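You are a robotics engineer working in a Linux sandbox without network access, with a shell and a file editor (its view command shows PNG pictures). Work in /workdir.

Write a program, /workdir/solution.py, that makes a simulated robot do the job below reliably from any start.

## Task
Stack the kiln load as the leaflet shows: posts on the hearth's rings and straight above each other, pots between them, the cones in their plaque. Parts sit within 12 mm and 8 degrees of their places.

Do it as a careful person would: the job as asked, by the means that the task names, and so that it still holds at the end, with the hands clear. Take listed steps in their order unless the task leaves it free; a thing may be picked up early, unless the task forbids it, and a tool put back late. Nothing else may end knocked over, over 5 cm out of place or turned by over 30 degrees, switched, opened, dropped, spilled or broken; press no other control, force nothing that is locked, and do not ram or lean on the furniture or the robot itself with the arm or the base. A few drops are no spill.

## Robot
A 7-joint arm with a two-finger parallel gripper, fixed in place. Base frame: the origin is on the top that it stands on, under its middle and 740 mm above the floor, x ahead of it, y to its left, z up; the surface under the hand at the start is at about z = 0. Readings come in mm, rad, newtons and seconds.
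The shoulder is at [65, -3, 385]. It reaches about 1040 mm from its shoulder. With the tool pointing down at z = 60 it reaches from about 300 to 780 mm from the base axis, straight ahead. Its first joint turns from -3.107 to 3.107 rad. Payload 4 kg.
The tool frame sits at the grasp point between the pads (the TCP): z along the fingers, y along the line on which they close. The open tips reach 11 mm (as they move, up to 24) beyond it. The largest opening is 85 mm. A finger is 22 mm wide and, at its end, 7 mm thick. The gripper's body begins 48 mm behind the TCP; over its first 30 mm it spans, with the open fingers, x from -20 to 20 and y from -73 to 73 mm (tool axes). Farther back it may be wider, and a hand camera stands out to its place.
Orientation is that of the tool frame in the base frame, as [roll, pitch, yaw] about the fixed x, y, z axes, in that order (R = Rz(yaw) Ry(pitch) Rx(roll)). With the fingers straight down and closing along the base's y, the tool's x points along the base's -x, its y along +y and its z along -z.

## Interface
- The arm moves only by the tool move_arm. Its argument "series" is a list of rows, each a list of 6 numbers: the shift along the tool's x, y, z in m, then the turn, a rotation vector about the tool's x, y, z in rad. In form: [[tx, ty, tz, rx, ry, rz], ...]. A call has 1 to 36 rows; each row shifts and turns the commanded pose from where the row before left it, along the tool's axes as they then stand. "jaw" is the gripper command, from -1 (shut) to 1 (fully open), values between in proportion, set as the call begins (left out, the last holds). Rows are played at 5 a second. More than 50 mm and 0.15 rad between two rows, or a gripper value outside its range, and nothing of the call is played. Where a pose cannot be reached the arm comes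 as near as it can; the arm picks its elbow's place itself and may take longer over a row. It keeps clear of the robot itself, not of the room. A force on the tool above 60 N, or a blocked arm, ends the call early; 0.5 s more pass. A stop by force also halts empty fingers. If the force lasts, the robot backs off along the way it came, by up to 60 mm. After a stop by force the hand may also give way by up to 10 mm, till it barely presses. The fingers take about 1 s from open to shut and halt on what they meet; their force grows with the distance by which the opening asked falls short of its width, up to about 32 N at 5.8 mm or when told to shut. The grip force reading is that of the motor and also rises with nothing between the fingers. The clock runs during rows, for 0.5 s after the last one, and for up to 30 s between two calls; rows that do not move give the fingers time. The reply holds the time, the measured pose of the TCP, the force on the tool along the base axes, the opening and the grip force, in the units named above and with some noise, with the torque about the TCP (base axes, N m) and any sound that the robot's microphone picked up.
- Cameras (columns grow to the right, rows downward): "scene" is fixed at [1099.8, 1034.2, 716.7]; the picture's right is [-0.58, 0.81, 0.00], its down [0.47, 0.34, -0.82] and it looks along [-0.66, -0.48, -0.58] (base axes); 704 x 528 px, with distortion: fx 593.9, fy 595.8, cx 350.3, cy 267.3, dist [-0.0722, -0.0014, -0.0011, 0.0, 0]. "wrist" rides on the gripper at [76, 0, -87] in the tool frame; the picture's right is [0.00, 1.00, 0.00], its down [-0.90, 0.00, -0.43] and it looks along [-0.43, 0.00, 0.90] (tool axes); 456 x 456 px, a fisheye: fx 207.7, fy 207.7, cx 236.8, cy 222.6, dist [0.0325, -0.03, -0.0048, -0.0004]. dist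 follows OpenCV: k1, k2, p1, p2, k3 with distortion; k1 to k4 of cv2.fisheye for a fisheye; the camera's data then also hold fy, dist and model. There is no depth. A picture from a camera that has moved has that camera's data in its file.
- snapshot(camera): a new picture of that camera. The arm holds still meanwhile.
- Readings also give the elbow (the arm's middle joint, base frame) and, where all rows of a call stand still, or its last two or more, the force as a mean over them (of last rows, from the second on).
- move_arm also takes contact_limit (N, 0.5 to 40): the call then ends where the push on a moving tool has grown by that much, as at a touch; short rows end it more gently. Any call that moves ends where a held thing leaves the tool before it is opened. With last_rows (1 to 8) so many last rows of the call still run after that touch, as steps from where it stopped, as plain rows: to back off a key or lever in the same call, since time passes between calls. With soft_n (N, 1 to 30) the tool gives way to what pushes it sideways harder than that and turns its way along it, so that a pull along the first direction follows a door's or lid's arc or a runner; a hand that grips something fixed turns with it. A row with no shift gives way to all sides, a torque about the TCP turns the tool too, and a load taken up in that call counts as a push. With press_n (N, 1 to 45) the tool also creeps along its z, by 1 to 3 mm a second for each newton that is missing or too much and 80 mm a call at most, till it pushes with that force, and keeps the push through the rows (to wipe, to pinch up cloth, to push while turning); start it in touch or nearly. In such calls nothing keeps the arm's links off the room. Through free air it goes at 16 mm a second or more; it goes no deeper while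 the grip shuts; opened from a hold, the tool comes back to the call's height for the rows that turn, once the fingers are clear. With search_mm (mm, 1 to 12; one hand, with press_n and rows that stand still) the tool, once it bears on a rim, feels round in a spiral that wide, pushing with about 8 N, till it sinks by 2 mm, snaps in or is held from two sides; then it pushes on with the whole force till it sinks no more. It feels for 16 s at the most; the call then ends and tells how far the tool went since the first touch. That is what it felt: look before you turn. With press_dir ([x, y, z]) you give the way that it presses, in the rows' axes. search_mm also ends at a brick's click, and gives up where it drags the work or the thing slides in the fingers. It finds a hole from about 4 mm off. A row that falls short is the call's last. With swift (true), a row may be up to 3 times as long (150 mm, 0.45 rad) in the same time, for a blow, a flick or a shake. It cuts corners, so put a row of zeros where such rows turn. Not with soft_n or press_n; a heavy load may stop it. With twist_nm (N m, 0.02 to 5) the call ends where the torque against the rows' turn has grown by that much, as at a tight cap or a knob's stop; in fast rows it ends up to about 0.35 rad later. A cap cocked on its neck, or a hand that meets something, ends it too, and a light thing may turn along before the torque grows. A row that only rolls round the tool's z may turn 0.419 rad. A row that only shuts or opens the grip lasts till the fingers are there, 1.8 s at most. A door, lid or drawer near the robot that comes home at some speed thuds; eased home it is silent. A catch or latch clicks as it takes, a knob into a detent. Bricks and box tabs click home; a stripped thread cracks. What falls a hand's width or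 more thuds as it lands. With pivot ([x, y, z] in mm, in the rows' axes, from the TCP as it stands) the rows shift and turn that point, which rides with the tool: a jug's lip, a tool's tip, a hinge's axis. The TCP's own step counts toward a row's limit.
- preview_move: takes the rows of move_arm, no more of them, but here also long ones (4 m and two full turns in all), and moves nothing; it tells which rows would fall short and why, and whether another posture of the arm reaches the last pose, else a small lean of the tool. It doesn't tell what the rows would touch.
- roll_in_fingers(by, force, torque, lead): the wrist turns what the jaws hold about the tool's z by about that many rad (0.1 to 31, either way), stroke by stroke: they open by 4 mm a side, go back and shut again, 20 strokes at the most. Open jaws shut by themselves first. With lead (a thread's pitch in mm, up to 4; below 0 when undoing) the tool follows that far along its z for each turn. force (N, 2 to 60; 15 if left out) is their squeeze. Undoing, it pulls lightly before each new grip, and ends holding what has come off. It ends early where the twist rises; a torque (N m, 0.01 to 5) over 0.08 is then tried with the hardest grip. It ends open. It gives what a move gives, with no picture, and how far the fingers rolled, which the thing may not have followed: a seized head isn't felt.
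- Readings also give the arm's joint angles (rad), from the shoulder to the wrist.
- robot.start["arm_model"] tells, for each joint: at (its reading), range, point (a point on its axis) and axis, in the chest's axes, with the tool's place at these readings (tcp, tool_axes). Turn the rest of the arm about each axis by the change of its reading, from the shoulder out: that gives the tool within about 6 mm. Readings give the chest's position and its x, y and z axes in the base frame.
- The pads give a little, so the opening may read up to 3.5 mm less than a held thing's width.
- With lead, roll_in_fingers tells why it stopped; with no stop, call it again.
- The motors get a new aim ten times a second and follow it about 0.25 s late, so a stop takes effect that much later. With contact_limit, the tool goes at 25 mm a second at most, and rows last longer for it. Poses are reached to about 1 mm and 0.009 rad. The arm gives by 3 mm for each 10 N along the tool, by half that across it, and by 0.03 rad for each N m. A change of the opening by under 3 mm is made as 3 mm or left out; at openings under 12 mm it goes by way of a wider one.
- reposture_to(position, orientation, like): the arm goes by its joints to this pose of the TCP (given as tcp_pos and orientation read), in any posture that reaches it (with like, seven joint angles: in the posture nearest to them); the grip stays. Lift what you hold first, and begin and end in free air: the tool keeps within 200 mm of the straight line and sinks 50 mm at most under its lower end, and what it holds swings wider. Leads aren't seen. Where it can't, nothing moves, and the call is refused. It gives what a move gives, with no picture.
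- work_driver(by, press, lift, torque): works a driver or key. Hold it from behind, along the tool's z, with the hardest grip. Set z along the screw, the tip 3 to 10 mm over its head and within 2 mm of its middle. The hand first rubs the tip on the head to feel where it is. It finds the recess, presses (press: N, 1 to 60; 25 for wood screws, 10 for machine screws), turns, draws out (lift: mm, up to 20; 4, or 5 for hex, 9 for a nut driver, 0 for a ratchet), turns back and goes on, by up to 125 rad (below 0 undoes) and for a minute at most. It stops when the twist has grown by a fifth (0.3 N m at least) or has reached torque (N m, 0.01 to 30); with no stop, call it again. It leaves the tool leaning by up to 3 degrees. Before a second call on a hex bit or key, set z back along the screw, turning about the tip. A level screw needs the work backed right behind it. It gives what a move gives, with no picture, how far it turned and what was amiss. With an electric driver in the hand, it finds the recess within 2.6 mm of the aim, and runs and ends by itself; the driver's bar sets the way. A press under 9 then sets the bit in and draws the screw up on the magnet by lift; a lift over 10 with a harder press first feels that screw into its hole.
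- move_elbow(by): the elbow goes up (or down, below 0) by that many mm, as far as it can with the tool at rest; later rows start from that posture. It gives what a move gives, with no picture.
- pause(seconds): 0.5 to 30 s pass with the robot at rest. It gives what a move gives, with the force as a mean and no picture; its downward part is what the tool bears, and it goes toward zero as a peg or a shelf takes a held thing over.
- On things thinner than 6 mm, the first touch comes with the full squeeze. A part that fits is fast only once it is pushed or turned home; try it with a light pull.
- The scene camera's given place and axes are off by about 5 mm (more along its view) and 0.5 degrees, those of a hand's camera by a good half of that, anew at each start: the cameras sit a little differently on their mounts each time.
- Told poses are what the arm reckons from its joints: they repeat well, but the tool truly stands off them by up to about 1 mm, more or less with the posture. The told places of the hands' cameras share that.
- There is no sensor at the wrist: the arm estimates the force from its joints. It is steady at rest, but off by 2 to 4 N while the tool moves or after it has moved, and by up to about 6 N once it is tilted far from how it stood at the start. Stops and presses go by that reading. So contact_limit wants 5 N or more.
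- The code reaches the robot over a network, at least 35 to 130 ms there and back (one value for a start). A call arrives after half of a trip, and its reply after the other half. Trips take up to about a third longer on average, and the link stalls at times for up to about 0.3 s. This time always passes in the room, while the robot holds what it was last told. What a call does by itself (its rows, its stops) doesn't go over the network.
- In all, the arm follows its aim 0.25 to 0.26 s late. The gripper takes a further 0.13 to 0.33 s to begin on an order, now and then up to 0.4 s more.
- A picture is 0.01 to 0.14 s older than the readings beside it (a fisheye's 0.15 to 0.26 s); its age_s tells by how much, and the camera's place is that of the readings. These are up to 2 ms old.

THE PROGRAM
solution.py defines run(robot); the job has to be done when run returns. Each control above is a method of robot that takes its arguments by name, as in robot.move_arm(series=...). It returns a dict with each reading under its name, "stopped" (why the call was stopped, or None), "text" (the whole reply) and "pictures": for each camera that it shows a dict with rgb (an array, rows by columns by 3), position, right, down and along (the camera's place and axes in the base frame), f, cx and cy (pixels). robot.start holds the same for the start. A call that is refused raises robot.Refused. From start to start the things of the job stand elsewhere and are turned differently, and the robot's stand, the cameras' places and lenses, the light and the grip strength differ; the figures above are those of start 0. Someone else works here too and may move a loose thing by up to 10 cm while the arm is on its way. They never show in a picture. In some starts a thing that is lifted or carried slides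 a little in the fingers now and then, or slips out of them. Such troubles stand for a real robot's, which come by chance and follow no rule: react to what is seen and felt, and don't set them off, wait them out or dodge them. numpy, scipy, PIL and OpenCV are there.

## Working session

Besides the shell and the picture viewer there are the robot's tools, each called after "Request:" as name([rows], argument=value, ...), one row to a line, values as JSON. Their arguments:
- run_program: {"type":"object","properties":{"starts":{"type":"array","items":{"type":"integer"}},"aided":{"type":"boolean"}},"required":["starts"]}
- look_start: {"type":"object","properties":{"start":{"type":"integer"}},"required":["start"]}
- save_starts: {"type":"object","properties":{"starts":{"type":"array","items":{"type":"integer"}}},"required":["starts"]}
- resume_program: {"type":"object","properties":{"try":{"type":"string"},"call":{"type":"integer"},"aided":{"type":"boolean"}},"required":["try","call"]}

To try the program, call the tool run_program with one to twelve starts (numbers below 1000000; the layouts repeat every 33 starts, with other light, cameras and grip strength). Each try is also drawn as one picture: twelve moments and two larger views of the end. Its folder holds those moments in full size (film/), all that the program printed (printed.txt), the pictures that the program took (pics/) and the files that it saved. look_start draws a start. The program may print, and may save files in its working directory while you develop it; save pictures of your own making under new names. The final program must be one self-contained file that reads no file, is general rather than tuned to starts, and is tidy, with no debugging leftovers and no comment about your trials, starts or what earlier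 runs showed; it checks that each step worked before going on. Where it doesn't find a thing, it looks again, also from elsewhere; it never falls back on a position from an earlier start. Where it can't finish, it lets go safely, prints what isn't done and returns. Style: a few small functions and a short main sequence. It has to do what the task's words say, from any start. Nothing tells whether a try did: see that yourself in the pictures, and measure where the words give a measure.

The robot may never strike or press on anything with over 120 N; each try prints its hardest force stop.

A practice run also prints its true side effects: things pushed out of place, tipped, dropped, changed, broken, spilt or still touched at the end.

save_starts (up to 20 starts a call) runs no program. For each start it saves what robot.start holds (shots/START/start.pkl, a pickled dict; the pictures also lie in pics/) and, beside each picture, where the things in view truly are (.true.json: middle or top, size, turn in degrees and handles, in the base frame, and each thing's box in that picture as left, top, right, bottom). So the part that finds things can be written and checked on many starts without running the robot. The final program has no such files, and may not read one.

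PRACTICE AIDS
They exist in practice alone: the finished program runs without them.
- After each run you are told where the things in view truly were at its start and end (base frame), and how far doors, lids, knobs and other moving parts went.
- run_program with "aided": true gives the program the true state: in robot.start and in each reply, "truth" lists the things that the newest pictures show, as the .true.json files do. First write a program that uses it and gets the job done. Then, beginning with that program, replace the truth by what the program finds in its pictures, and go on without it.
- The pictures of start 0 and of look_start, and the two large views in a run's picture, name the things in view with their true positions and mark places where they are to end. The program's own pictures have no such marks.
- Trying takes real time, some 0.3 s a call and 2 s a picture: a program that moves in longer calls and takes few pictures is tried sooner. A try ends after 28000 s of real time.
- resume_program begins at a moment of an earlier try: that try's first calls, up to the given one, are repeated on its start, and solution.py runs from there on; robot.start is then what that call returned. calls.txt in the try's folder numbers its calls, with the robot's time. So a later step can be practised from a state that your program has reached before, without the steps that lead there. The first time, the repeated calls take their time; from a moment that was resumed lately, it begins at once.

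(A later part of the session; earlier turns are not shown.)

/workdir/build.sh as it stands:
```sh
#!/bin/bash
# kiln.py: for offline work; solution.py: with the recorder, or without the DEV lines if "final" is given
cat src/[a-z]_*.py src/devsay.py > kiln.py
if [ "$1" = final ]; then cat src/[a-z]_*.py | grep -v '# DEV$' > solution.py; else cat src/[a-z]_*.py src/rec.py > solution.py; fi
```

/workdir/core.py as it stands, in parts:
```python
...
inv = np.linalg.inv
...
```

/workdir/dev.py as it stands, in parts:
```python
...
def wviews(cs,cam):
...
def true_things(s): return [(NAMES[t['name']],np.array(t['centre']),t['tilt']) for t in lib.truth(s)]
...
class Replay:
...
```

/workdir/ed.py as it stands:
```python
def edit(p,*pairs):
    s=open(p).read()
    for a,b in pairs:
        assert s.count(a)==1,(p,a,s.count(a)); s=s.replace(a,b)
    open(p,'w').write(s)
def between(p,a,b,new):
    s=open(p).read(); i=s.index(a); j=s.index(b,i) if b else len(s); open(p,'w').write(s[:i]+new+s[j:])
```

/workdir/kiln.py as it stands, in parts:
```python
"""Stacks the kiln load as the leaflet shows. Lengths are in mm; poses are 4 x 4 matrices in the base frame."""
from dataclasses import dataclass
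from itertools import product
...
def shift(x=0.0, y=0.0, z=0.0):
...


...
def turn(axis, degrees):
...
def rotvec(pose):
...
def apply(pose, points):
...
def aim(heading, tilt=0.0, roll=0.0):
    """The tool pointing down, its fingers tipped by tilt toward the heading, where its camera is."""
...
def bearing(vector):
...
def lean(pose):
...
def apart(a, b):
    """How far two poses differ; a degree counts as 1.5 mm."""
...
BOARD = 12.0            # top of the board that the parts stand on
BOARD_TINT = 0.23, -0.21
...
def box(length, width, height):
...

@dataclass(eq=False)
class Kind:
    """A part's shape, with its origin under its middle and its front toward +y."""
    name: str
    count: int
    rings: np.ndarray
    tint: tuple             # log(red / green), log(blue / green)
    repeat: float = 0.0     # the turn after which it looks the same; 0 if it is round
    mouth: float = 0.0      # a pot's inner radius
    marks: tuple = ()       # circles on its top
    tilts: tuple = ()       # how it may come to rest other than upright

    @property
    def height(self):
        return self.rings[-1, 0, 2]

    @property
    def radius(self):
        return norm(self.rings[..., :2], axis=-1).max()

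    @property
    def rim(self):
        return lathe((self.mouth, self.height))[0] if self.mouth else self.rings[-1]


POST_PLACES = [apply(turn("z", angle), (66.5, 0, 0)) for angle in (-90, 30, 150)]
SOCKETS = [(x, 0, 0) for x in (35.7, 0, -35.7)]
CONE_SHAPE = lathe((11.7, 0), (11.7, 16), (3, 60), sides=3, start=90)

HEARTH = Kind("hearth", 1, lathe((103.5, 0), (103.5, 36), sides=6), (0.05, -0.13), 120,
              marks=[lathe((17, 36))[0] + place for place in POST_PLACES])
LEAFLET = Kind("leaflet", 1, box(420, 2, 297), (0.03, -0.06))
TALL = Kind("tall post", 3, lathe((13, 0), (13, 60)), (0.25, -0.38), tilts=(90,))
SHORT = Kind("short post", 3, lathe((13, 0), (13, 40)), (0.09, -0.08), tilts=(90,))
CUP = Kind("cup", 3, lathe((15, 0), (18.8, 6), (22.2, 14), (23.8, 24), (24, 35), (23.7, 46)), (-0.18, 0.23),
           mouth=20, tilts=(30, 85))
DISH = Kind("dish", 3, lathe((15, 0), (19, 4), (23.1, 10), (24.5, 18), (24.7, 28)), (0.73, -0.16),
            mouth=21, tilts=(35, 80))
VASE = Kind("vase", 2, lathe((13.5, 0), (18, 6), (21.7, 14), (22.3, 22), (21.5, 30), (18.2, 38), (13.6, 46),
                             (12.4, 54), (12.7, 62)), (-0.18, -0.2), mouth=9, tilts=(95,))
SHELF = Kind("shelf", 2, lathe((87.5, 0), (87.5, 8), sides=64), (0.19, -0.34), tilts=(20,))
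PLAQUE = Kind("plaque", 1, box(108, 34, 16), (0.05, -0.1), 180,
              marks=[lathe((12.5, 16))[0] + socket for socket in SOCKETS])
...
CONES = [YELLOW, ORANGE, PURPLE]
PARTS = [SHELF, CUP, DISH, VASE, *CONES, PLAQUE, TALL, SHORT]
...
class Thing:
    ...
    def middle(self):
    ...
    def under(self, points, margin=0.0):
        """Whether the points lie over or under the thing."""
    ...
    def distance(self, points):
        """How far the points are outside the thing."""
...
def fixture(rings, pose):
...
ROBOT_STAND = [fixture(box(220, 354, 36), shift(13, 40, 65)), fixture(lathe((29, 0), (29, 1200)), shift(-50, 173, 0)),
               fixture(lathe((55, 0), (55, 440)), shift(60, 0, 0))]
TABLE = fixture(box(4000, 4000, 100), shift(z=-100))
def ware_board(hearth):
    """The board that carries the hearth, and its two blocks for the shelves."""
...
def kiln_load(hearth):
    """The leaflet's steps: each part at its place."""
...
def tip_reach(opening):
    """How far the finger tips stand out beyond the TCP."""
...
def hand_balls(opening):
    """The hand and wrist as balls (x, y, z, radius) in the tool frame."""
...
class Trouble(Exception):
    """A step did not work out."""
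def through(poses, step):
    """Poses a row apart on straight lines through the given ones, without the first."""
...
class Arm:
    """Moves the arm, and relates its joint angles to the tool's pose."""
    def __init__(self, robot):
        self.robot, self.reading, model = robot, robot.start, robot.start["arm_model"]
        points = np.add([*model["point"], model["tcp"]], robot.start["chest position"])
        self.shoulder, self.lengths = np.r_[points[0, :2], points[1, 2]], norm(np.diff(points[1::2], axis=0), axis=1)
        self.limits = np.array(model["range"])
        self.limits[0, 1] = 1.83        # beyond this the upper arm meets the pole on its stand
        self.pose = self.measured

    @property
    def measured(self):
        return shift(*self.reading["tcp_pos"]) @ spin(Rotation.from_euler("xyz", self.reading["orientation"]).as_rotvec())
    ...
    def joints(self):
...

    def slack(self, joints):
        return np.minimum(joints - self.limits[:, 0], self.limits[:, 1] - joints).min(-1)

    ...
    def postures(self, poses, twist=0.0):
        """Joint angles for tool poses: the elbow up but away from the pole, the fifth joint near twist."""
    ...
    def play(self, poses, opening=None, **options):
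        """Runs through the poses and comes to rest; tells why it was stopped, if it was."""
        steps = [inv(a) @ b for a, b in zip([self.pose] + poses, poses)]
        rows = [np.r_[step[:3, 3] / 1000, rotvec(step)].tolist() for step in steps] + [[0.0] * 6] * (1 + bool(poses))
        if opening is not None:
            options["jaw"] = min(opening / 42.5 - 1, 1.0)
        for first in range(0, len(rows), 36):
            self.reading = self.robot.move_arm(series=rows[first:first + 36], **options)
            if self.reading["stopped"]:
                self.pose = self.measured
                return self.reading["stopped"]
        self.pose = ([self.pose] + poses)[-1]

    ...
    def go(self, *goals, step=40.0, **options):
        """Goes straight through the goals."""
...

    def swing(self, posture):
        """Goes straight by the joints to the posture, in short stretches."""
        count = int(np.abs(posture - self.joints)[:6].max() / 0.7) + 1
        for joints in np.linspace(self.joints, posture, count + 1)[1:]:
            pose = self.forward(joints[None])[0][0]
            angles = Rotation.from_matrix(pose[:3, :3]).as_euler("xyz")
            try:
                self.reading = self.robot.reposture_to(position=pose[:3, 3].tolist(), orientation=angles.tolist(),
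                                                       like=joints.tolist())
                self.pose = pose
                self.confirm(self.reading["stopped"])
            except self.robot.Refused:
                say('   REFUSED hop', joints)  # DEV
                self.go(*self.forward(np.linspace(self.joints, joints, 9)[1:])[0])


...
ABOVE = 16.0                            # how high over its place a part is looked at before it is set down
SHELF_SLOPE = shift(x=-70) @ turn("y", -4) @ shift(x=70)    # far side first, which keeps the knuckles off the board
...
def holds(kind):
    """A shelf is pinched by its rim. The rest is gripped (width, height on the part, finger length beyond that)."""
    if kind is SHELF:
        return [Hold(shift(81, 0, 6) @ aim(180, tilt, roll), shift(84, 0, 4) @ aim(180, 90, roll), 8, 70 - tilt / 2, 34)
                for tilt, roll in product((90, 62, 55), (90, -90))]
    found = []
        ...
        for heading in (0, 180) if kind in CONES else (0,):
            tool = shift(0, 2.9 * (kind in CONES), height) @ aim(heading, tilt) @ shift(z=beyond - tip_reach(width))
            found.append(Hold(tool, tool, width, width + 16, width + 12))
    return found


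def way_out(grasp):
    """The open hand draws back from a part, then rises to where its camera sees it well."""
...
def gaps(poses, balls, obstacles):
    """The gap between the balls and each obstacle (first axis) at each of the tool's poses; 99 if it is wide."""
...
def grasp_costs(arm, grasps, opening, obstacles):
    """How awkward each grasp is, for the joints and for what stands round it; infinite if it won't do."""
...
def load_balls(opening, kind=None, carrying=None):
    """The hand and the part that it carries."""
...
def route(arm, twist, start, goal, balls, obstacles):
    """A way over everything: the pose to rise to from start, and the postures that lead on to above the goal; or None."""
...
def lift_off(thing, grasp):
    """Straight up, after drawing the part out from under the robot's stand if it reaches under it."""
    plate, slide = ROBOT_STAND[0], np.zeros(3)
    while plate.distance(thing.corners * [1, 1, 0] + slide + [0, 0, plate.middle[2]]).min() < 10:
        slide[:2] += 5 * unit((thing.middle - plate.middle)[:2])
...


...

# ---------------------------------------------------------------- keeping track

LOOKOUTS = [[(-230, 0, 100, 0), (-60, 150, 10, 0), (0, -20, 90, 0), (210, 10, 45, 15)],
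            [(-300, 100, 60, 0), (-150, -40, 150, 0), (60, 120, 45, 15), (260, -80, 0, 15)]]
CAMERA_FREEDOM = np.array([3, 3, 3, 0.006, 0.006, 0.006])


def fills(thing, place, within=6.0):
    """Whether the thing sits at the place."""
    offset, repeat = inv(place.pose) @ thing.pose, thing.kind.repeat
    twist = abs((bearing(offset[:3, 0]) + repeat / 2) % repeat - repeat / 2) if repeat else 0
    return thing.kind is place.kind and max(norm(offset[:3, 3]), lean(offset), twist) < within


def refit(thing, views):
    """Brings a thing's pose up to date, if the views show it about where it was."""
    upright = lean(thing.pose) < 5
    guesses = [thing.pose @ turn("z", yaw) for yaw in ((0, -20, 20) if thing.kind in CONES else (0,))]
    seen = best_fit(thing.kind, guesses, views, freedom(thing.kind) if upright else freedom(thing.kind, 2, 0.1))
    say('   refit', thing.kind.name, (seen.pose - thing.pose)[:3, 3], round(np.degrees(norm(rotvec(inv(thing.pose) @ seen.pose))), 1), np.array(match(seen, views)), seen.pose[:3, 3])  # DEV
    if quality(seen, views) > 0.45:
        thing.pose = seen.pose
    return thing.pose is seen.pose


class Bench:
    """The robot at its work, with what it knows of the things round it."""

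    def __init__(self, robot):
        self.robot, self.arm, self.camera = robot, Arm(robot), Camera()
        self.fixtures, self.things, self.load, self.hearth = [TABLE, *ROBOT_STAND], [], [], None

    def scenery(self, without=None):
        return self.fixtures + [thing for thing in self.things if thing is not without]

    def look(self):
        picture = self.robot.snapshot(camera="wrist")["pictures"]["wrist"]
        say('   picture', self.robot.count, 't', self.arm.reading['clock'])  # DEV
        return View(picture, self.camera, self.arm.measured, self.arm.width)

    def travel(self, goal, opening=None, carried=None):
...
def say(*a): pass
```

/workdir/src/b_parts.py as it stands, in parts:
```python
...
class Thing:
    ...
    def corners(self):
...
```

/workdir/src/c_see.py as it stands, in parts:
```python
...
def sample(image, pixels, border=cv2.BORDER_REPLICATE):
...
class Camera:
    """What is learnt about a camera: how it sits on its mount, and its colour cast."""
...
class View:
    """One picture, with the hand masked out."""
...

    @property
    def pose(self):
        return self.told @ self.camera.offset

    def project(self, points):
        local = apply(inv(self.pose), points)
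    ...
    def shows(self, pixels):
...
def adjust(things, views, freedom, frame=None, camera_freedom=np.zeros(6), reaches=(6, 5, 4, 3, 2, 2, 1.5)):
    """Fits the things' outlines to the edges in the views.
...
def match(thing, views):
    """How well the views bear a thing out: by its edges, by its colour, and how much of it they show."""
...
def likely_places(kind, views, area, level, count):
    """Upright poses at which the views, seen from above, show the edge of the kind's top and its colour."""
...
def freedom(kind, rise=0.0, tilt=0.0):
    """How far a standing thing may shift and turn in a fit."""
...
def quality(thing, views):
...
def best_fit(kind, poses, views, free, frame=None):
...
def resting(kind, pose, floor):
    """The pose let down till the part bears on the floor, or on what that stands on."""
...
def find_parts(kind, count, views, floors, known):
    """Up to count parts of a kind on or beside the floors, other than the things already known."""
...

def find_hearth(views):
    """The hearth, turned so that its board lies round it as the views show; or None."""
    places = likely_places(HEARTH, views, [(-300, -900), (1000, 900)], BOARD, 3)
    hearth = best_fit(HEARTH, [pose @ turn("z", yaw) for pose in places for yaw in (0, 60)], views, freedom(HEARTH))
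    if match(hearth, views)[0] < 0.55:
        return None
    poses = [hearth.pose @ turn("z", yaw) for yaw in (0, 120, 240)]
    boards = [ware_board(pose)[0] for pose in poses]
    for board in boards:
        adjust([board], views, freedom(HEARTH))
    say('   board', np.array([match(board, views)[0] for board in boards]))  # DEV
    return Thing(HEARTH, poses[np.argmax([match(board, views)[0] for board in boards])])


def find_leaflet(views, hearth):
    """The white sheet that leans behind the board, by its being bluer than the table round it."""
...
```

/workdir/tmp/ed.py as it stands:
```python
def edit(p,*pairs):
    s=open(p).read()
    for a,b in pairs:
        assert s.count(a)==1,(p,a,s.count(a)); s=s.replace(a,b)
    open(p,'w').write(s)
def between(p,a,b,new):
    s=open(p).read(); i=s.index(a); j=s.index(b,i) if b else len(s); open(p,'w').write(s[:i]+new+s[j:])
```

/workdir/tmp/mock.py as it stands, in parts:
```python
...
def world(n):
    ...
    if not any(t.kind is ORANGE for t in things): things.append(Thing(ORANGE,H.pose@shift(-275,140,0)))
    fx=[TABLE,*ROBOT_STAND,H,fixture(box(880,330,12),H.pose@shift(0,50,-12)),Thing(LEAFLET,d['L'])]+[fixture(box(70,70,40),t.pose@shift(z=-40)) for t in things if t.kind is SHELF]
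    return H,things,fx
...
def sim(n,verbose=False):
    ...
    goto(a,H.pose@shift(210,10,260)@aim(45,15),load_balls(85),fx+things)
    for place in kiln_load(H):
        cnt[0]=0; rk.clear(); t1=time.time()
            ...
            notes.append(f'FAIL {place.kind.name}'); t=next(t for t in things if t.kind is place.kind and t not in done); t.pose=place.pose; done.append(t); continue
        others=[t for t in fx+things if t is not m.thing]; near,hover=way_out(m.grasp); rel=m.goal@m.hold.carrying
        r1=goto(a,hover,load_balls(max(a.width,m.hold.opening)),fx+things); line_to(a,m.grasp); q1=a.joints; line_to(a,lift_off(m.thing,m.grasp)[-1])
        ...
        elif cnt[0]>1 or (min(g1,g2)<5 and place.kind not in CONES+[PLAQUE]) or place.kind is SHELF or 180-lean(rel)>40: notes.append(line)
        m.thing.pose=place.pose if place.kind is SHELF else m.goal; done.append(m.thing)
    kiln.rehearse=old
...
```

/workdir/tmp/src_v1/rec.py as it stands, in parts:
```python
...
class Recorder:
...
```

```bash
cd /workdir && python3 - <<'E'
from ed import *
between('src/c_see.py',"def find_hearth","def find_leaflet",'''def find_hearth(views):
    """The hearth, turned so that its board lies round it as the views show; or None."""
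    places = likely_places(HEARTH, views, [(-300, -900), (1000, 900)], BOARD, 3)
    hearth = best_fit(HEARTH, [pose @ turn("z", yaw) for pose in places for yaw in (0, 60)], views, freedom(HEARTH))
    poses = [hearth.pose @ turn("z", yaw) for yaw in range(0, 360, 60)]
    boards = [ware_board(pose)[0] for pose in poses]
    for board in boards:
        adjust([board], views, freedom(HEARTH))
    edges = [match(board, views)[0] for board in boards]
    say('   board', np.array(edges), match(hearth, views)[0])  # DEV
    return Thing(HEARTH, poses[np.argmax(edges)]) if min(max(edges), match(hearth, views)[0]) > 0.35 else None


''')
edit('src/d_arm.py',
("        self.pose = self.measured\n\n    @property\n    def measured","        self.pose, self.shut = self.measured, False\n\n    @property\n    def measured"),
('''    def slack(self''','''    @property
    def holding(self):
        return self.shut and self.width > 4

    def slack(self'''),
('''            options["jaw"] = min(opening / 42.5 - 1, 1.0)
''','''            options["jaw"], self.shut = min(opening / 42.5 - 1, 1.0), opening == 0
'''),
('''    def swing(self, posture):
        """Goes straight by the joints to the posture, in short stretches."""''','''    def feel_down(self, goal):
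        """Goes slowly to the goal; tells whether it met something on the way."""
        return bool(self.play(through([self.pose, goal], 1.5), contact_limit=6))

    def swing(self, posture):
        """Goes straight by the joints to the posture, in short stretches."""'''),
)
edit('src/e_plan.py',
('''            tool = shift(0, 2.9 * (kind in CONES), height) @ aim(heading, tilt) @ shift(z=beyond - tip_reach(width))
''','''            overlap = min(beyond, 6) if tilt > 40 else beyond
            tool = shift(0, 2.9 * (kind in CONES), height) @ aim(heading, tilt) @ shift(z=overlap - tip_reach(width))
'''),
('''plate.distance(thing.corners * [1, 1, 0] + slide + [0, 0, plate.middle[2]]).min() < 10:''','''plate.under(thing.corners + slide, 10).any():'''))
between('src/e_plan.py',"@dataclass\nclass Move",None,'''@dataclass
class Move:
    """A part, how it is held, the tool's poses for taking it and letting it go, and the pose that it then has."""
    thing: Thing
    hold: Hold
    grasp: np.ndarray
    release: np.ndarray
    goal: np.ndarray


def rehearse(arm, move, scenery):
    """Whether there are ways to the part, and with it to its place."""
    thing, hold, others = move.thing, move.hold, [each for each in scenery if each is not move.thing]
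    fetch = route(arm, arm.joints[4], arm.pose, way_out(move.grasp)[-1], load_balls(max(arm.width, hold.opening)), scenery)
    return fetch and route(arm, fetch[1][-1, 4], lift_off(thing, move.grasp)[-1], shift(z=ABOVE) @ move.release,
                           load_balls(hold.width, thing.kind, hold.carrying), others)


def plan_move(arm, things, place, scenery, skip=0):
    """The least awkward move that brings one of the things to the place, or None; the best few may be skipped."""
    kind, options = place.kind, []
    step, slope = (3, SHELF_SLOPE) if kind is SHELF else (kind.repeat or 15, np.eye(4))
    turns = np.array([turn("z", yaw) for yaw in np.arange(0, 360, step)])
    sides = np.r_[turns, shift(z=kind.height) @ turn("x", 180) @ turns] if kind in (TALL, SHORT) else turns
    for hold, thing in product(holds(kind), things):
        others = [each for each in scenery if each is not thing]
        grasps, releases = thing.pose @ sides @ hold.closing, place.pose @ turns @ slope @ hold.carrying
        first, last = arm.postures(grasps)[:, 6:], arm.postures(releases)[:, 6]
        costs = 2 * (np.abs(first - arm.joints[6]) + np.abs(last - first))
        costs += grasp_costs(arm, grasps, hold.opening, others)[:, None]
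        if np.isfinite(costs).any():
            costs += grasp_costs(arm, releases, hold.release, others)
        options += [(costs[i, j], Move(thing, hold, grasps[i], releases[j], place.pose @ turns[j]))
                    for i, j in np.argwhere(costs < np.inf)]
    options.sort(key=lambda option: option[0])
    ranks = np.unique(np.geomspace(1, len(options), 40).astype(int)) - 1 if options else []
    say('   options', len(options), [round(o[0]) for o in options[:3]])  # DEV
    return next((options[rank][1] for rank in np.roll(ranks, -skip) if rehearse(arm, options[rank][1], scenery)), None)
''')
open('src/f_job.py','w').write('''

# ---------------------------------------------------------------- keeping track

LOOKOUTS = [[(-230, 0, 100, 0), (-60, 150, 10, 0), (0, -20, 90, 0), (210, 10, 45, 15)],
            [(-300, 100, 60, 0), (-150, -40, 150, 0), (60, 120, 45, 15), (260, -80, 0, 15)]]
CAMERA_FREEDOM = np.array([3, 3, 3, 0.006, 0.006, 0.006])


def fills(thing, place):
    """Whether the thing sits well at the place."""
    offset, repeat = inv(place.pose) @ thing.pose, thing.kind.repeat
    twist = np.radians((bearing(offset[:3, 0]) + repeat / 2) % repeat - repeat / 2) if repeat else 0
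    return thing.kind is place.kind and thing.upright and max(norm(offset[:3, 3]), abs(twist) * thing.kind.radius) < 6


def refit(thing, views):
    """Brings a thing's pose up to date. False if the views show that it is not about where it was."""
    guesses = [thing.pose @ turn("z", yaw) for yaw in ((0, -20, 20) if thing.kind in CONES else (0,))]
    seen = best_fit(thing.kind, guesses, views, freedom(thing.kind) if thing.upright else freedom(thing.kind, 2, 0.1))
    say('   refit', thing.kind.name, (seen.pose - thing.pose)[:3, 3], round(np.degrees(norm(rotvec(inv(thing.pose) @ seen.pose))), 1), np.array(match(seen, views)), seen.pose[:3, 3])  # DEV
    if quality(seen, views) > 0.45:
        thing.pose = seen.pose
    return thing.pose is seen.pose or match(thing, views)[2] < 0.5


class Bench:
    """The robot at its work, with what it knows of the things round it."""

    def __init__(self, robot):
        self.robot, self.arm, self.camera = robot, Arm(robot), Camera()
        self.fixtures, self.things, self.load = [TABLE, *ROBOT_STAND], [], []
        self.hearth = self.board = self.blocks = None

    def scenery(self, without=None):
        return self.fixtures + [thing for thing in self.things if thing is not without]

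    def undone(self):
        return [place for place in self.load if not any(fills(thing, place) for thing in self.things)]

    def loose(self):
        return [thing for thing in self.things if not any(fills(thing, place) for place in self.load)]

    def look(self):
        picture = self.robot.snapshot(camera="wrist")["pictures"]["wrist"]
        say('   picture', self.robot.count, 't', self.arm.reading['clock'])  # DEV
        return View(picture, self.camera, self.arm.measured, self.arm.width)

    def travel(self, goal, opening=0, carried=None):
        """Goes over everything to above the goal, with the carried thing or with room to open the fingers."""
        arm = self.arm
        balls = (load_balls(arm.width, carried.kind, inv(carried.pose) @ arm.pose) if carried
                 else load_balls(max(arm.width, opening)))
        way = route(arm, arm.joints[4], arm.pose, goal, balls, self.scenery(carried))
        if way is None:
            raise Trouble("no free way")
        raised, (first, *postures) = way
        if apart(raised, arm.pose) > 1:
            arm.go(raised)
        for posture in [first] * int(np.abs(first - arm.joints).max() > 0.4) + postures:
            arm.swing(posture)

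    def survey(self, lookouts):
        views = []
        for x, y, heading, tilt in lookouts:
            with suppress(Trouble):
                self.travel(self.hearth.pose @ shift(x, y, 260) @ aim(heading, tilt), opening=85)
                self.arm.go(self.arm.pose, opening=85)
                views.append(self.look())
        return views

    def locate_hearth(self, scene, view):
        """By the scene camera's picture; else by a new one, or by the wrist camera from one side to the other."""
        hearth = find_hearth([scene]) or find_hearth([View(self.robot.snapshot(camera="scene")["pictures"]["scene"], Camera())])
        views = [view]
        for heading in () if hearth else (75, 45, 15):
            self.travel(turn("z", heading) @ shift(500, 0, 380) @ aim(0))
            self.arm.go(self.arm.pose)
            views.append(self.look())
        self.hearth = hearth or find_hearth(views)
        if self.hearth is None:
            raise Trouble("the hearth was not found")

    def get_bearings(self):
        """Finds the hearth and the leaflet, learns how the wrist camera sits, and finds the parts."""
        scene = View(self.robot.start["pictures"]["scene"], Camera())
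        views = [View(self.robot.start["pictures"]["wrist"], self.camera, self.arm.measured, self.arm.width)]
        self.locate_hearth(scene, views[0])
        self.fixtures.append(fixture(box(800, 250, 265), self.hearth.pose @ shift(0, -350, -BOARD)))    # for the leaflet
        views += self.survey(LOOKOUTS[0])
        adjust([self.hearth], views, freedom(HEARTH), camera_freedom=CAMERA_FREEDOM, reaches=(12, 10, 8, 6, 4, 3, 2, 2))
        self.furnish(views, scene)
        self.take_stock(views)
        adjust([self.hearth, *(thing for thing in self.things if thing.upright)], views, freedom(HEARTH),
               camera_freedom=CAMERA_FREEDOM, reaches=(3, 2, 2, 1.5, 1.5))
        self.furnish(views, scene)
        say('hearth', self.hearth.pose[:3, 3], bearing(self.hearth.pose[:3, 0]), 'camera', self.camera.offset[:3, 3], rotvec(self.camera.offset) * 1000, self.camera.cast)  # DEV
        self.account_for_all(views)

    def furnish(self, views, scene):
        """Sets out what goes with the hearth, and takes the light's colour from the board."""
        self.board, *self.blocks = ware_board(self.hearth.pose)
        self.fixtures = [TABLE, *ROBOT_STAND, self.hearth, self.board, *self.blocks, find_leaflet(views + [scene], self.hearth)]
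        self.load = kiln_load(self.hearth.pose)
        points = apply(self.board.pose, list(product(range(-420, 421, 20), range(-150, 151, 20), [BOARD])))
        tints = [sample(view.tints, view.project(points))[view.shows(view.project(points))] for view in views]
        self.camera.cast = np.median(np.vstack(tints), axis=0) - BOARD_TINT

    def showing(self, thing, views):
        """The views in which nothing stands before the thing."""
        top = apply(thing.pose, (0, 0, 0.8 * thing.kind.height))
        return [view for view in views if not any(other.distance(np.linspace(top, view.pose[:3, 3], 60)).min() < 3
                                                  for other in self.scenery(thing))]

    def take_stock(self, views):
        """Checks the parts that are built in, and finds the others anew."""
        loose = self.loose()
        self.things = [thing for thing in self.things if thing not in loose and refit(thing, self.showing(thing, views))]
        deck = max([self.hearth] + [thing for thing in self.things if thing.kind is SHELF], key=lambda thing: thing.top)
        for kind in PARTS:
            missing = kind.count - sum(thing.kind is kind for thing in self.things)
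            floors = [*self.blocks, self.board] if kind is SHELF else [self.board, deck]
            for thing in find_parts(kind, missing, views, floors, self.scenery()) if missing else []:
                say('   found', kind.name, thing.middle, round(lean(thing.pose)), round(quality(thing, views), 2))  # DEV
                self.things.append(thing)

    def account_for_all(self, views=None):
        """Takes stock, and again from elsewhere if a part is missing."""
        views = views or self.survey(LOOKOUTS[0])
        self.take_stock(views)
        if len(self.things) < len(self.load):
            self.take_stock(views + self.survey(LOOKOUTS[1]))

    def check(self, view):
        """Makes sure that the parts nearby which the view shows are still where they were."""
        for thing in self.things:
            if norm(thing.middle - view.pose[:3, 3]) < 300 and self.showing(thing, [view]):
                if match(thing, [view])[2] > 0.8 and quality(thing, [view]) < 0.25 and not refit(thing, [view]):
                    raise Trouble(f"a {thing.kind.name} has moved")


# ---------------------------------------------------------------- choosing what to do

def spots_aside(bench, thing):
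    """A few free places on the board, the nearest to the thing and to the robot first."""
    points = apply(bench.board.pose, list(product(range(-400, 401, 40), range(-120, 121, 40), [BOARD + 20])))
    room = np.min([other.distance(points) for other in bench.scenery() if other.top > BOARD + 1], axis=0)
    costs = norm(points - thing.middle, axis=1) + 2 * np.maximum(norm(points, axis=1) - 650, 0) - 4 * np.minimum(room, 80)
    for _ in range(5):
        best = points[np.argmin(costs + 1000 * (room < thing.kind.radius + 20))]
        yield Thing(thing.kind, shift(*best[:2], BOARD))
        costs[norm(points - best, axis=1) < 110] = np.inf


def choose_move(bench, skip):
    """The leaflet's next step if it can be done; else a part is stood up or put aside to make way for it."""
    place, loose = bench.undone()[0], bench.loose()
    if place.kind in CONES:
        sockets = apply(next(thing for thing in bench.things if thing.kind is PLAQUE).pose, SOCKETS)[:, :2]
        place.pose[:2, 3] = min(sockets, key=lambda socket: norm(socket - place.pose[:2, 3]))
    strays = [thing for thing in loose if bench.hearth.under(thing.middle)]
    wanted = strays or [thing for thing in loose if thing.kind is place.kind]
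    if place.kind is SHELF:
        wanted = sorted(wanted, key=lambda shelf: norm(shelf.middle))[-1:]
    ready = [thing for thing in wanted if thing.kind is place.kind and lean(thing.pose) < 60]
    say('STEP', place.kind.name, place.pose[:3, 3], len(strays), len(wanted), len(ready))  # DEV
    move = plan_move(bench.arm, ready, place, bench.scenery(), skip)
    neighbours = [other for thing in wanted for other in loose if other.distance(thing.corners).min() < 50]
    aside = (plan_move(bench.arm, [thing], spot, bench.scenery(), skip) for thing in dict.fromkeys(wanted + neighbours)
             if thing.kind is not SHELF for spot in spots_aside(bench, thing))
    move = move or next(filter(None, aside), None)
    if move is None:
        raise Trouble(f"no {place.kind.name} was found that can be brought to its place")
    return move


# ---------------------------------------------------------------- the job

def pick_up(bench, move):
    """Looks at the part from close by, grips it and lifts it off. False if the move has to be planned anew."""
    arm, thing, hold = bench.arm, move.thing, move.hold
    hover, expected = way_out(move.grasp)[-1], thing.pose
    bench.travel(hover, opening=hold.opening)
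    views = []
    for side in (0,) if thing.upright else (-35, 35):
        arm.go(shift(z=abs(side) / 2) @ hover @ shift(y=side), opening=hold.opening)
        views.append(bench.look())
    if not refit(thing, views):
        raise Trouble(f"the {thing.kind.name} is not where it was")
    bench.check(views[-1])
    grasp = move.grasp = thing.pose @ inv(expected) @ move.grasp
    ways = np.array([grasp, *way_out(grasp)])
    if gaps(ways, hand_balls(hold.opening), bench.scenery(thing)).min() < 0:
        return False
    arm.go(*ways[:0:-1], grasp @ shift(z=-25))
    arm.go(grasp, step=5, contact_limit=10)
    arm.go(opening=0)
    say('   grip', arm.width, arm.reading['grip_force'], arm.reading['ft_force'], (inv(grasp) @ arm.measured)[:3, 3])  # DEV
    if thing.kind is not SHELF and abs(arm.width - hold.width) > 4:
        arm.go(opening=hold.opening)
        raise Trouble(f"the fingers missed the {thing.kind.name}")
    arm.go(*lift_off(thing, grasp), step=15)
    thing.pose = arm.pose @ inv(hold.carrying)
    say('   lifted', arm.width, arm.reading['mean force'])  # DEV
    if abs(arm.width - hold.width) > 4:
        raise Trouble(f"the {thing.kind.name} is not held as it should be")
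    return True


def slid(bench, move):
    """How the held part has moved in the fingers, as a change of the tool's pose that makes up for it."""
    arm, thing = bench.arm, move.thing
    arm.go(arm.pose)
    view, pads = bench.look(), arm.measured @ shift(z=12)
    thing.pose = arm.measured @ inv(move.hold.carrying)
    guesses = [shift(z=-drop) @ thing.pose for drop in (0, 6, 12)]
    seen = best_fit(thing.kind, guesses, [view], np.array([2, 0.5, 2, 0.01, 0.05, 0.01]), pads)
    d = inv(pads) @ seen.pose @ inv(thing.pose) @ pads; say('   in hand', arm.width, (seen.pose - thing.pose)[:3, 3], np.degrees(rotvec(d)), np.array(match(thing, [view])), np.array(match(seen, [view])))  # DEV
    if thing.kind is not SHELF and quality(seen, [view]) > quality(thing, [view]) + 0.3:
        thing.pose = seen.pose
    return inv(move.hold.carrying) @ inv(thing.pose) @ arm.measured


def lower(arm, kind, release):
    """Lowers the held part till it stands. A cone that meets its socket's rim is tried a little to the side."""
    aside = [turn("z", yaw) @ shift(x=radius) for radius in (1.3, 2.6) for yaw in range(0, 360, 60)]
    arm.go(shift(z=ABOVE) @ release)
    for offset in [np.eye(4)] + aside * (kind in CONES):
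        goal = shift(*offset[:3, 3]) @ release
        if arm.pose[2, 3] < release[2, 3] + 10:
            arm.go(shift(z=2) @ arm.pose, shift(z=arm.pose[2, 3] + 2 - goal[2, 3]) @ goal)
        touched = arm.feel_down(shift(z=-6) @ goal)
        height = (arm.measured - release)[2, 3]
        say('   touch', (arm.measured - release)[:3, 3], arm.reading['ft_force'], touched, arm.width)  # DEV
        if kind is SHELF and arm.holding and height < 6:
            return arm.go(release)
        if touched and arm.holding and height < (3 if kind in CONES else ABOVE - 2):
            return None
    raise Trouble(f"the {kind.name} did not come to stand")


def set_down(bench, move):
    """Carries the part to its place, lets go once it stands there, and looks at it."""
    arm, thing = bench.arm, move.thing
    bench.travel(shift(z=ABOVE) @ move.release, carried=thing)
    release = move.release @ slid(bench, move)
    if abs(arm.width - move.hold.width) > 4:
        raise Trouble(f"the {thing.kind.name} has slipped")
    lower(arm, thing.kind, release)
    arm.go(opening=move.hold.release)
    thing.pose = move.goal
    near, hover = way_out(arm.pose)
    arm.go(near, near, hover, step=20)
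    view = bench.look()
    if not refit(thing, [view]):
        raise Trouble(f"the {thing.kind.name} is not where it was put")
    bench.check(view)


def let_go(bench, move):
    """Puts back what the fingers still hold, and backs off."""
    arm = bench.arm
    if arm.holding:
        move.thing.pose = arm.pose @ inv(move.hold.carrying)
        with suppress(Trouble):
            bench.travel(lift_off(move.thing, move.grasp)[-1], carried=move.thing)
    if arm.holding:
        arm.feel_down(shift(z=-arm.pose[2, 3]) @ arm.pose)
        arm.play([], opening=move.hold.opening)
    arm.play(through([arm.pose, *way_out(arm.pose)], 20))


def build(bench):
    """Does move after move; after trouble it takes stock, and gives up if that keeps happening."""
    troubles = 0
    for _ in range(2 * len(bench.load)):
        move = None
        try:
            move = choose_move(bench, skip=5 * max(troubles - 1, 0))
            say('   from', move.thing.kind.name, move.thing.pose[:3, 3], 'to', move.goal[:3, 3], 'tilt', round(180 - lean(move.grasp)), round(180 - lean(move.release)), 'width', move.hold.width)  # DEV
            if pick_up(bench, move):
                set_down(bench, move)
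                troubles = 0
            if not bench.undone():
                bench.take_stock(bench.survey(LOOKOUTS[0][1::-1]))
        except Trouble as trouble:
            troubles += 1
            print(f"Looking again: {trouble}.")
            say('TROUBLE', trouble, bench.robot.count)  # DEV
            let_go(bench, move)
            bench.account_for_all()
        if troubles > 4 or not bench.undone():
            return


def run(robot):
    robot = Recorder(robot); np.set_printoptions(precision=2, suppress=True, linewidth=200)  # DEV
    bench = Bench(robot)
    try:
        bench.get_bearings()
        build(bench)
    except Trouble as trouble:
        print(f"Not begun: {trouble}.")
    else:
        missing = ", ".join(place.kind.name for place in bench.undone())
        print(f"Not in place: {missing}." if missing else "The kiln load is stacked.")
''')
edit('src/a_geom.py',("from dataclasses","from contextlib import suppress\nfrom dataclasses"))
E
./build.sh; cat > tmp/stock.py <<'E'
import sys
from dev import *
import kiln
for run in sys.argv[1:]:
    r=Replay(run); b=Bench(r); t0=time.time()
    if len(sys.argv)==2: kiln.say=lambda *a: print(*a)
    b.survey=lambda l,r=r,b=b: wviews(r.cs,b.camera)[1:5] if l is LOOKOUTS[0] else print('SECOND') or []
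    b.get_bearings(); s=int(run.split('start')[1]); s=s if s==34 else (s%33 if s%33!=1 else 34)
    errs=[]
    for k,c,tilt in true_things(s):
        t=min((t for t in b.things if t.kind is k),key=lambda t:norm(t.middle-c),default=None)
        if t is None or norm(t.middle-c)>3.5 or tilt>3 or not t.upright: errs.append((k.name,c,tilt,t and t.middle.round(),t and round(lean(t.pose))))
    print(run,len(b.things),f'{time.time()-t0:.0f}s',b.hearth.pose[:2,3],errs)
E
ls runs; OMP_NUM_THREADS=1 python3 tmp/stock.py 014_start2 2>&1 | tail -42
```

```text
003_start15
004_start0
005_start0
006_start0
007_start0
008_start0
009_start0
010_start15
010_start18
010_start2
010_start4
010_start6
010_start8
011_start0
012_start0
013_start0
014_start0
014_start2
014_start5
014_start6
014_start7
014_start8
      tilted? vase [646.45 566.    43.  ] 0.23 [648.08 568.7   36.09] 99 0.39
   found vase [514.87 569.22  43.  ] 0 0.94
   found vase [664.99 570.95  43.  ] 0 0.91
      tilted? yellow cone [ 66.04 540.68  42.  ] 0.61 [ 67.39 540.49  15.84] 90 0.25
      tilted? yellow cone [328.2  199.79  30.  ] 0.14 [324.12 200.17   8.38] 88 0.1
      tilted? yellow cone [ 53.51 548.57  42.  ] 0.27 [ 49.26 546.34  19.2 ] 100 0.25
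      tilted? yellow cone [610.62 467.33  42.  ] 0.06 [606.6  468.1   16.95] 104 0.13
      tilted? yellow cone [603.58 410.12  42.  ] 0.07 [608.05 410.68  14.48] 98 0.14
      tilted? yellow cone [419.32 180.06  30.  ] 0.05 [420.42 178.27   3.29] 82 0.15
      tilted? yellow cone [323.36 218.89  42.  ] 0.04 [323.47 220.56  16.79] 96 0.17
      tilted? yellow cone [289.63 226.93  42.  ] 0.02 [289.53 230.87  15.96] 95 0.2
      tilted? yellow cone [590.53 473.97  42.  ] 0.14 [591.93 472.88  15.3 ] 94 0.06
   found yellow cone [ 66.04 540.68  42.  ] 0 0.61
      tilted? orange cone [176.25 540.28  42.  ] 0.64 [175.66 540.73  17.58] 92 0.18
      tilted? orange cone [313.6  210.14  30.  ] 0.12 [317.36 205.21   0.33] 95 0.24
      tilted? orange cone [403.52 618.05  42.  ] -0.01 [404.06 619.23  18.86] 104 0.2
      tilted? orange cone [158.03 544.39  42.  ] 0.26 [155.75 542.83  16.66] 105 0.22
      tilted? orange cone [438.37 614.81  42.  ] 0.04 [439.05 613.84  15.91] 97 0.23
      tilted? orange cone [304.45 217.24  42.  ] 0.12 [305.97 221.81  22.87] 85 0.32
      tilted? orange cone [502.51 596.53  42.  ] 0.07 [500.97 597.52  19.41] 98 0.15
      tilted? orange cone [660.28 451.45  42.  ] 0.13 [659.98 451.26  17.92] 86 0.16
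      tilted? orange cone [661.68 371.46  42.  ] 0.07 [659.57 373.66  21.27] 101 0.22
      tilted? orange cone [525.28 598.35  42.  ] 0.05 [524.94 600.78  15.81] 92 0.16
   found orange cone [176.25 540.28  42.  ] 0 0.64
      tilted? purple cone [120.45 541.3   42.  ] 0.66 [119.62 540.96  18.07] 87 0.2
      tilted? purple cone [136.5  543.06  42.  ] 0.22 [134.88 542.11  17.4 ] 104 0.22
   found purple cone [120.45 541.3   42.  ] 0 0.66
   found plaque [286.36 565.43  20.  ] 0 0.83
      tilted? tall post [593.71 419.88  42.  ] 0.81 [595.71 418.34  20.32] 95 0.19
      tilted? tall post [598.88 474.71  42.  ] 0.8 [603.93 476.01  23.81] 91 0.32
      tilted? tall post [598.66 325.51  42.  ] 0.72 [600.72 323.46  22.34] 79 0.18
      tilted? tall post [299.91 399.56  42.  ] 0.43 [300.66 398.81  25.84] 89 0.17
      tilted? tall post [342.54 201.45  30.  ] 0.16 [342.42 210.31  14.94] 89 0.31
      tilted? tall post [581.73 479.96  42.  ] -0.09 [581.57 478.15  22.96] 83 0.14
      tilted? tall post [598.88 474.73  42.  ] 0.8 [603.67 475.92  23.74] 88 0.3
   found tall post [593.71 419.88  42.  ] 0 0.81
   found tall post [598.88 474.71  42.  ] 0 0.8
   found tall post [598.66 325.51  42.  ] 0 0.72
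   found short post [302.96 475.03  32.  ] 0 0.9
   found short post [303.12 400.26  32.  ] 0 0.89
   found short post [302.88 325.45  32.  ] 0 0.85
014_start2 20 89s [450.69 400.56] [('dish', array([183., 274.,  21.]), 39, array([184., 276.,  21.]), 41), ('dish', array([132., 628.,  20.]), 33, array([133., 628.,  20.]), 32)]
```

```bash
cd /workdir && python3 - <<'E'
from ed import *
between('src/c_see.py',"def fit_part","def find_hearth",'''def standing(kind, pose, views, floor):
    """The best fit of a part that stands near the pose."""
    poses = [resting(kind, pose @ turn("z", yaw), floor) for yaw in range(0, 120 if kind in CONES else 1, 30)]
    return Thing(kind, resting(kind, best_fit(kind, poses, views, freedom(kind)).pose, floor))


def standing_or_fallen(thing, views, floor):
    """The standing part, or one that leans or lies there if the views bear that out better."""
    kind, (edges, colour, _) = thing.kind, match(thing, views)
    if edges > 0.85 or colour < 0.25 or not kind.tilts:
        return thing
    poses = [resting(kind, shift(*thing.middle) @ turn("z", yaw) @ turn("x", tilt) @ shift(z=-kind.height / 2), floor)
             for tilt in kind.tilts for yaw in range(0, 360, 30)]
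    other = best_fit(kind, poses, views, freedom(kind, rise=3, tilt=0.2))
    say('      tilted?', kind.name, thing.middle, round(quality(thing, views), 2), other.middle, round(lean(other.pose)), round(quality(other, views), 2))  # DEV
    return other if 12 < lean(other.pose) < 130 and quality(other, views) > quality(thing, views) + 0.06 else thing


def find_parts(kind, count, views, floors, known):
    """Up to count parts of a kind on or beside the floors, other than the things already known."""
    def is_new(thing, others):
        return all(other.distance(thing.middle) > 3 for other in others)

    def best(things, least):
        chosen = []
        for thing in sorted(things, key=lambda thing: -quality(thing, views)):
            chosen += [thing] * bool(quality(thing, views) > least and is_new(thing, known + chosen))
        return chosen[:count]

    guesses, candidates = [], []
    for floor in floors:
        area = floor.corners.min(0)[:2] - 110, floor.corners.max(0)[:2] + 110
        for pose in likely_places(kind, views, area, floor.top, count + 6):
            if is_new(Thing(kind, pose), known) and match(Thing(kind, pose), views)[1] > 0.15:
                guesses.append((standing(kind, pose, views, floor), floor))
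    for thing, floor in sorted(guesses, key=lambda guess: -quality(guess[0], views)):
        if len(best(candidates, 0.58)) < count:
            candidates.append(standing_or_fallen(thing, views, floor))
    return best(candidates, 0.45)


''')
E
./build.sh; (OMP_NUM_THREADS=1 python3 tmp/stock.py 014_start{2,5,6,7} > tmp/o1 2>&1 &  OMP_NUM_THREADS=1 python3 tmp/stock.py 014_start{8,0} 010_start{4,15,18} > tmp/o2 2>&1; wait); cat tmp/o1 tmp/o2
```

```text
014_start2 20 57s [450.7  400.57] [('dish', array([183., 274.,  21.]), 39, array([184., 276.,  21.]), 41), ('dish', array([132., 628.,  20.]), 33, array([133., 627.,  20.]), 32)]
014_start5 20 49s [449.48 402.14] [('dish', array([167., 273.,  20.]), 36, array([167., 277.,  21.]), 39)]
014_start6 20 58s [449.1  401.04] []
014_start7 20 93s [450.26 400.84] []
014_start8 20 45s [449.85 399.62] []
014_start0 20 52s [448.6  399.49] []
010_start4 20 53s [450.77 300.26] []
010_start15 20 72s [ 531.12 -106.85] [('dish', array([389., 306.,  26.]), 0, array([392., 303.,  26.]), 0)]
010_start18 20 63s [450.25 401.14] [('dish', array([ 74., 629.,  20.]), 30, array([ 75., 629.,  20.]), 27)]
```

```bash
cd /workdir && python3 - <<'E'
from ed import *
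edit('tmp/mock.py',("kiln_load(H)","kiln_load(H.pose)"),("rel=m.goal@m.hold.carrying","rel=m.release"),
("H,fixture(box(880,330,12),H.pose@shift(0,50,-12)),Thing(LEAFLET,d['L'])]+[fixture(box(70,70,40),t.pose@shift(z=-40)) for t in things if t.kind is SHELF]","H,*ware_board(H.pose),Thing(LEAFLET,d['L'])]"),
("m.thing.pose=place.pose if place.kind is SHELF else m.goal","m.thing.pose=m.goal"))
E
cp kiln.py tmp/kiln_snapshot.py; OMP_NUM_THREADS=1 nohup python3 tmp/mock.py 2 3 4 5 6 7 8 9 10 11 12 13 14 15 16 17 18 19 20 21 22 23 24 25 26 27 28 29 30 31 32 34 > tmp/mock.out 2>&1 &
sleep 45; cat tmp/mock.out
```

```text
2 17s shelf at [800. 380.] tilt 62/86 az 177/189 gap 12/3 tries 1 r[] [178. 182. 176.]; dish at [132. 620.] tilt 22/45 az 340/315 gap 12/13 tries 1 r[] ; dish at [183. 283.] tilt 21/45 az 5/315 gap 12/10 tries 1 r[] ; shelf at [100. 380.] tilt 62/86 az 333/180 gap 12/2 tries 1 r[1, 1] [221. 269. 240.]
3 16s shelf at [700. 380.] tilt 62/86 az 258/318 gap 13/3 tries 1 r[] [178. 176. 167.]; shelf at [  0. 380.] tilt 55/86 az 351/177 gap 12/4 tries 1 r[1, 1] [219. 258. 218.]; vase at [725. 561.] tilt 45/45 az 195/315 gap 46/22 tries 1 r[] 
```

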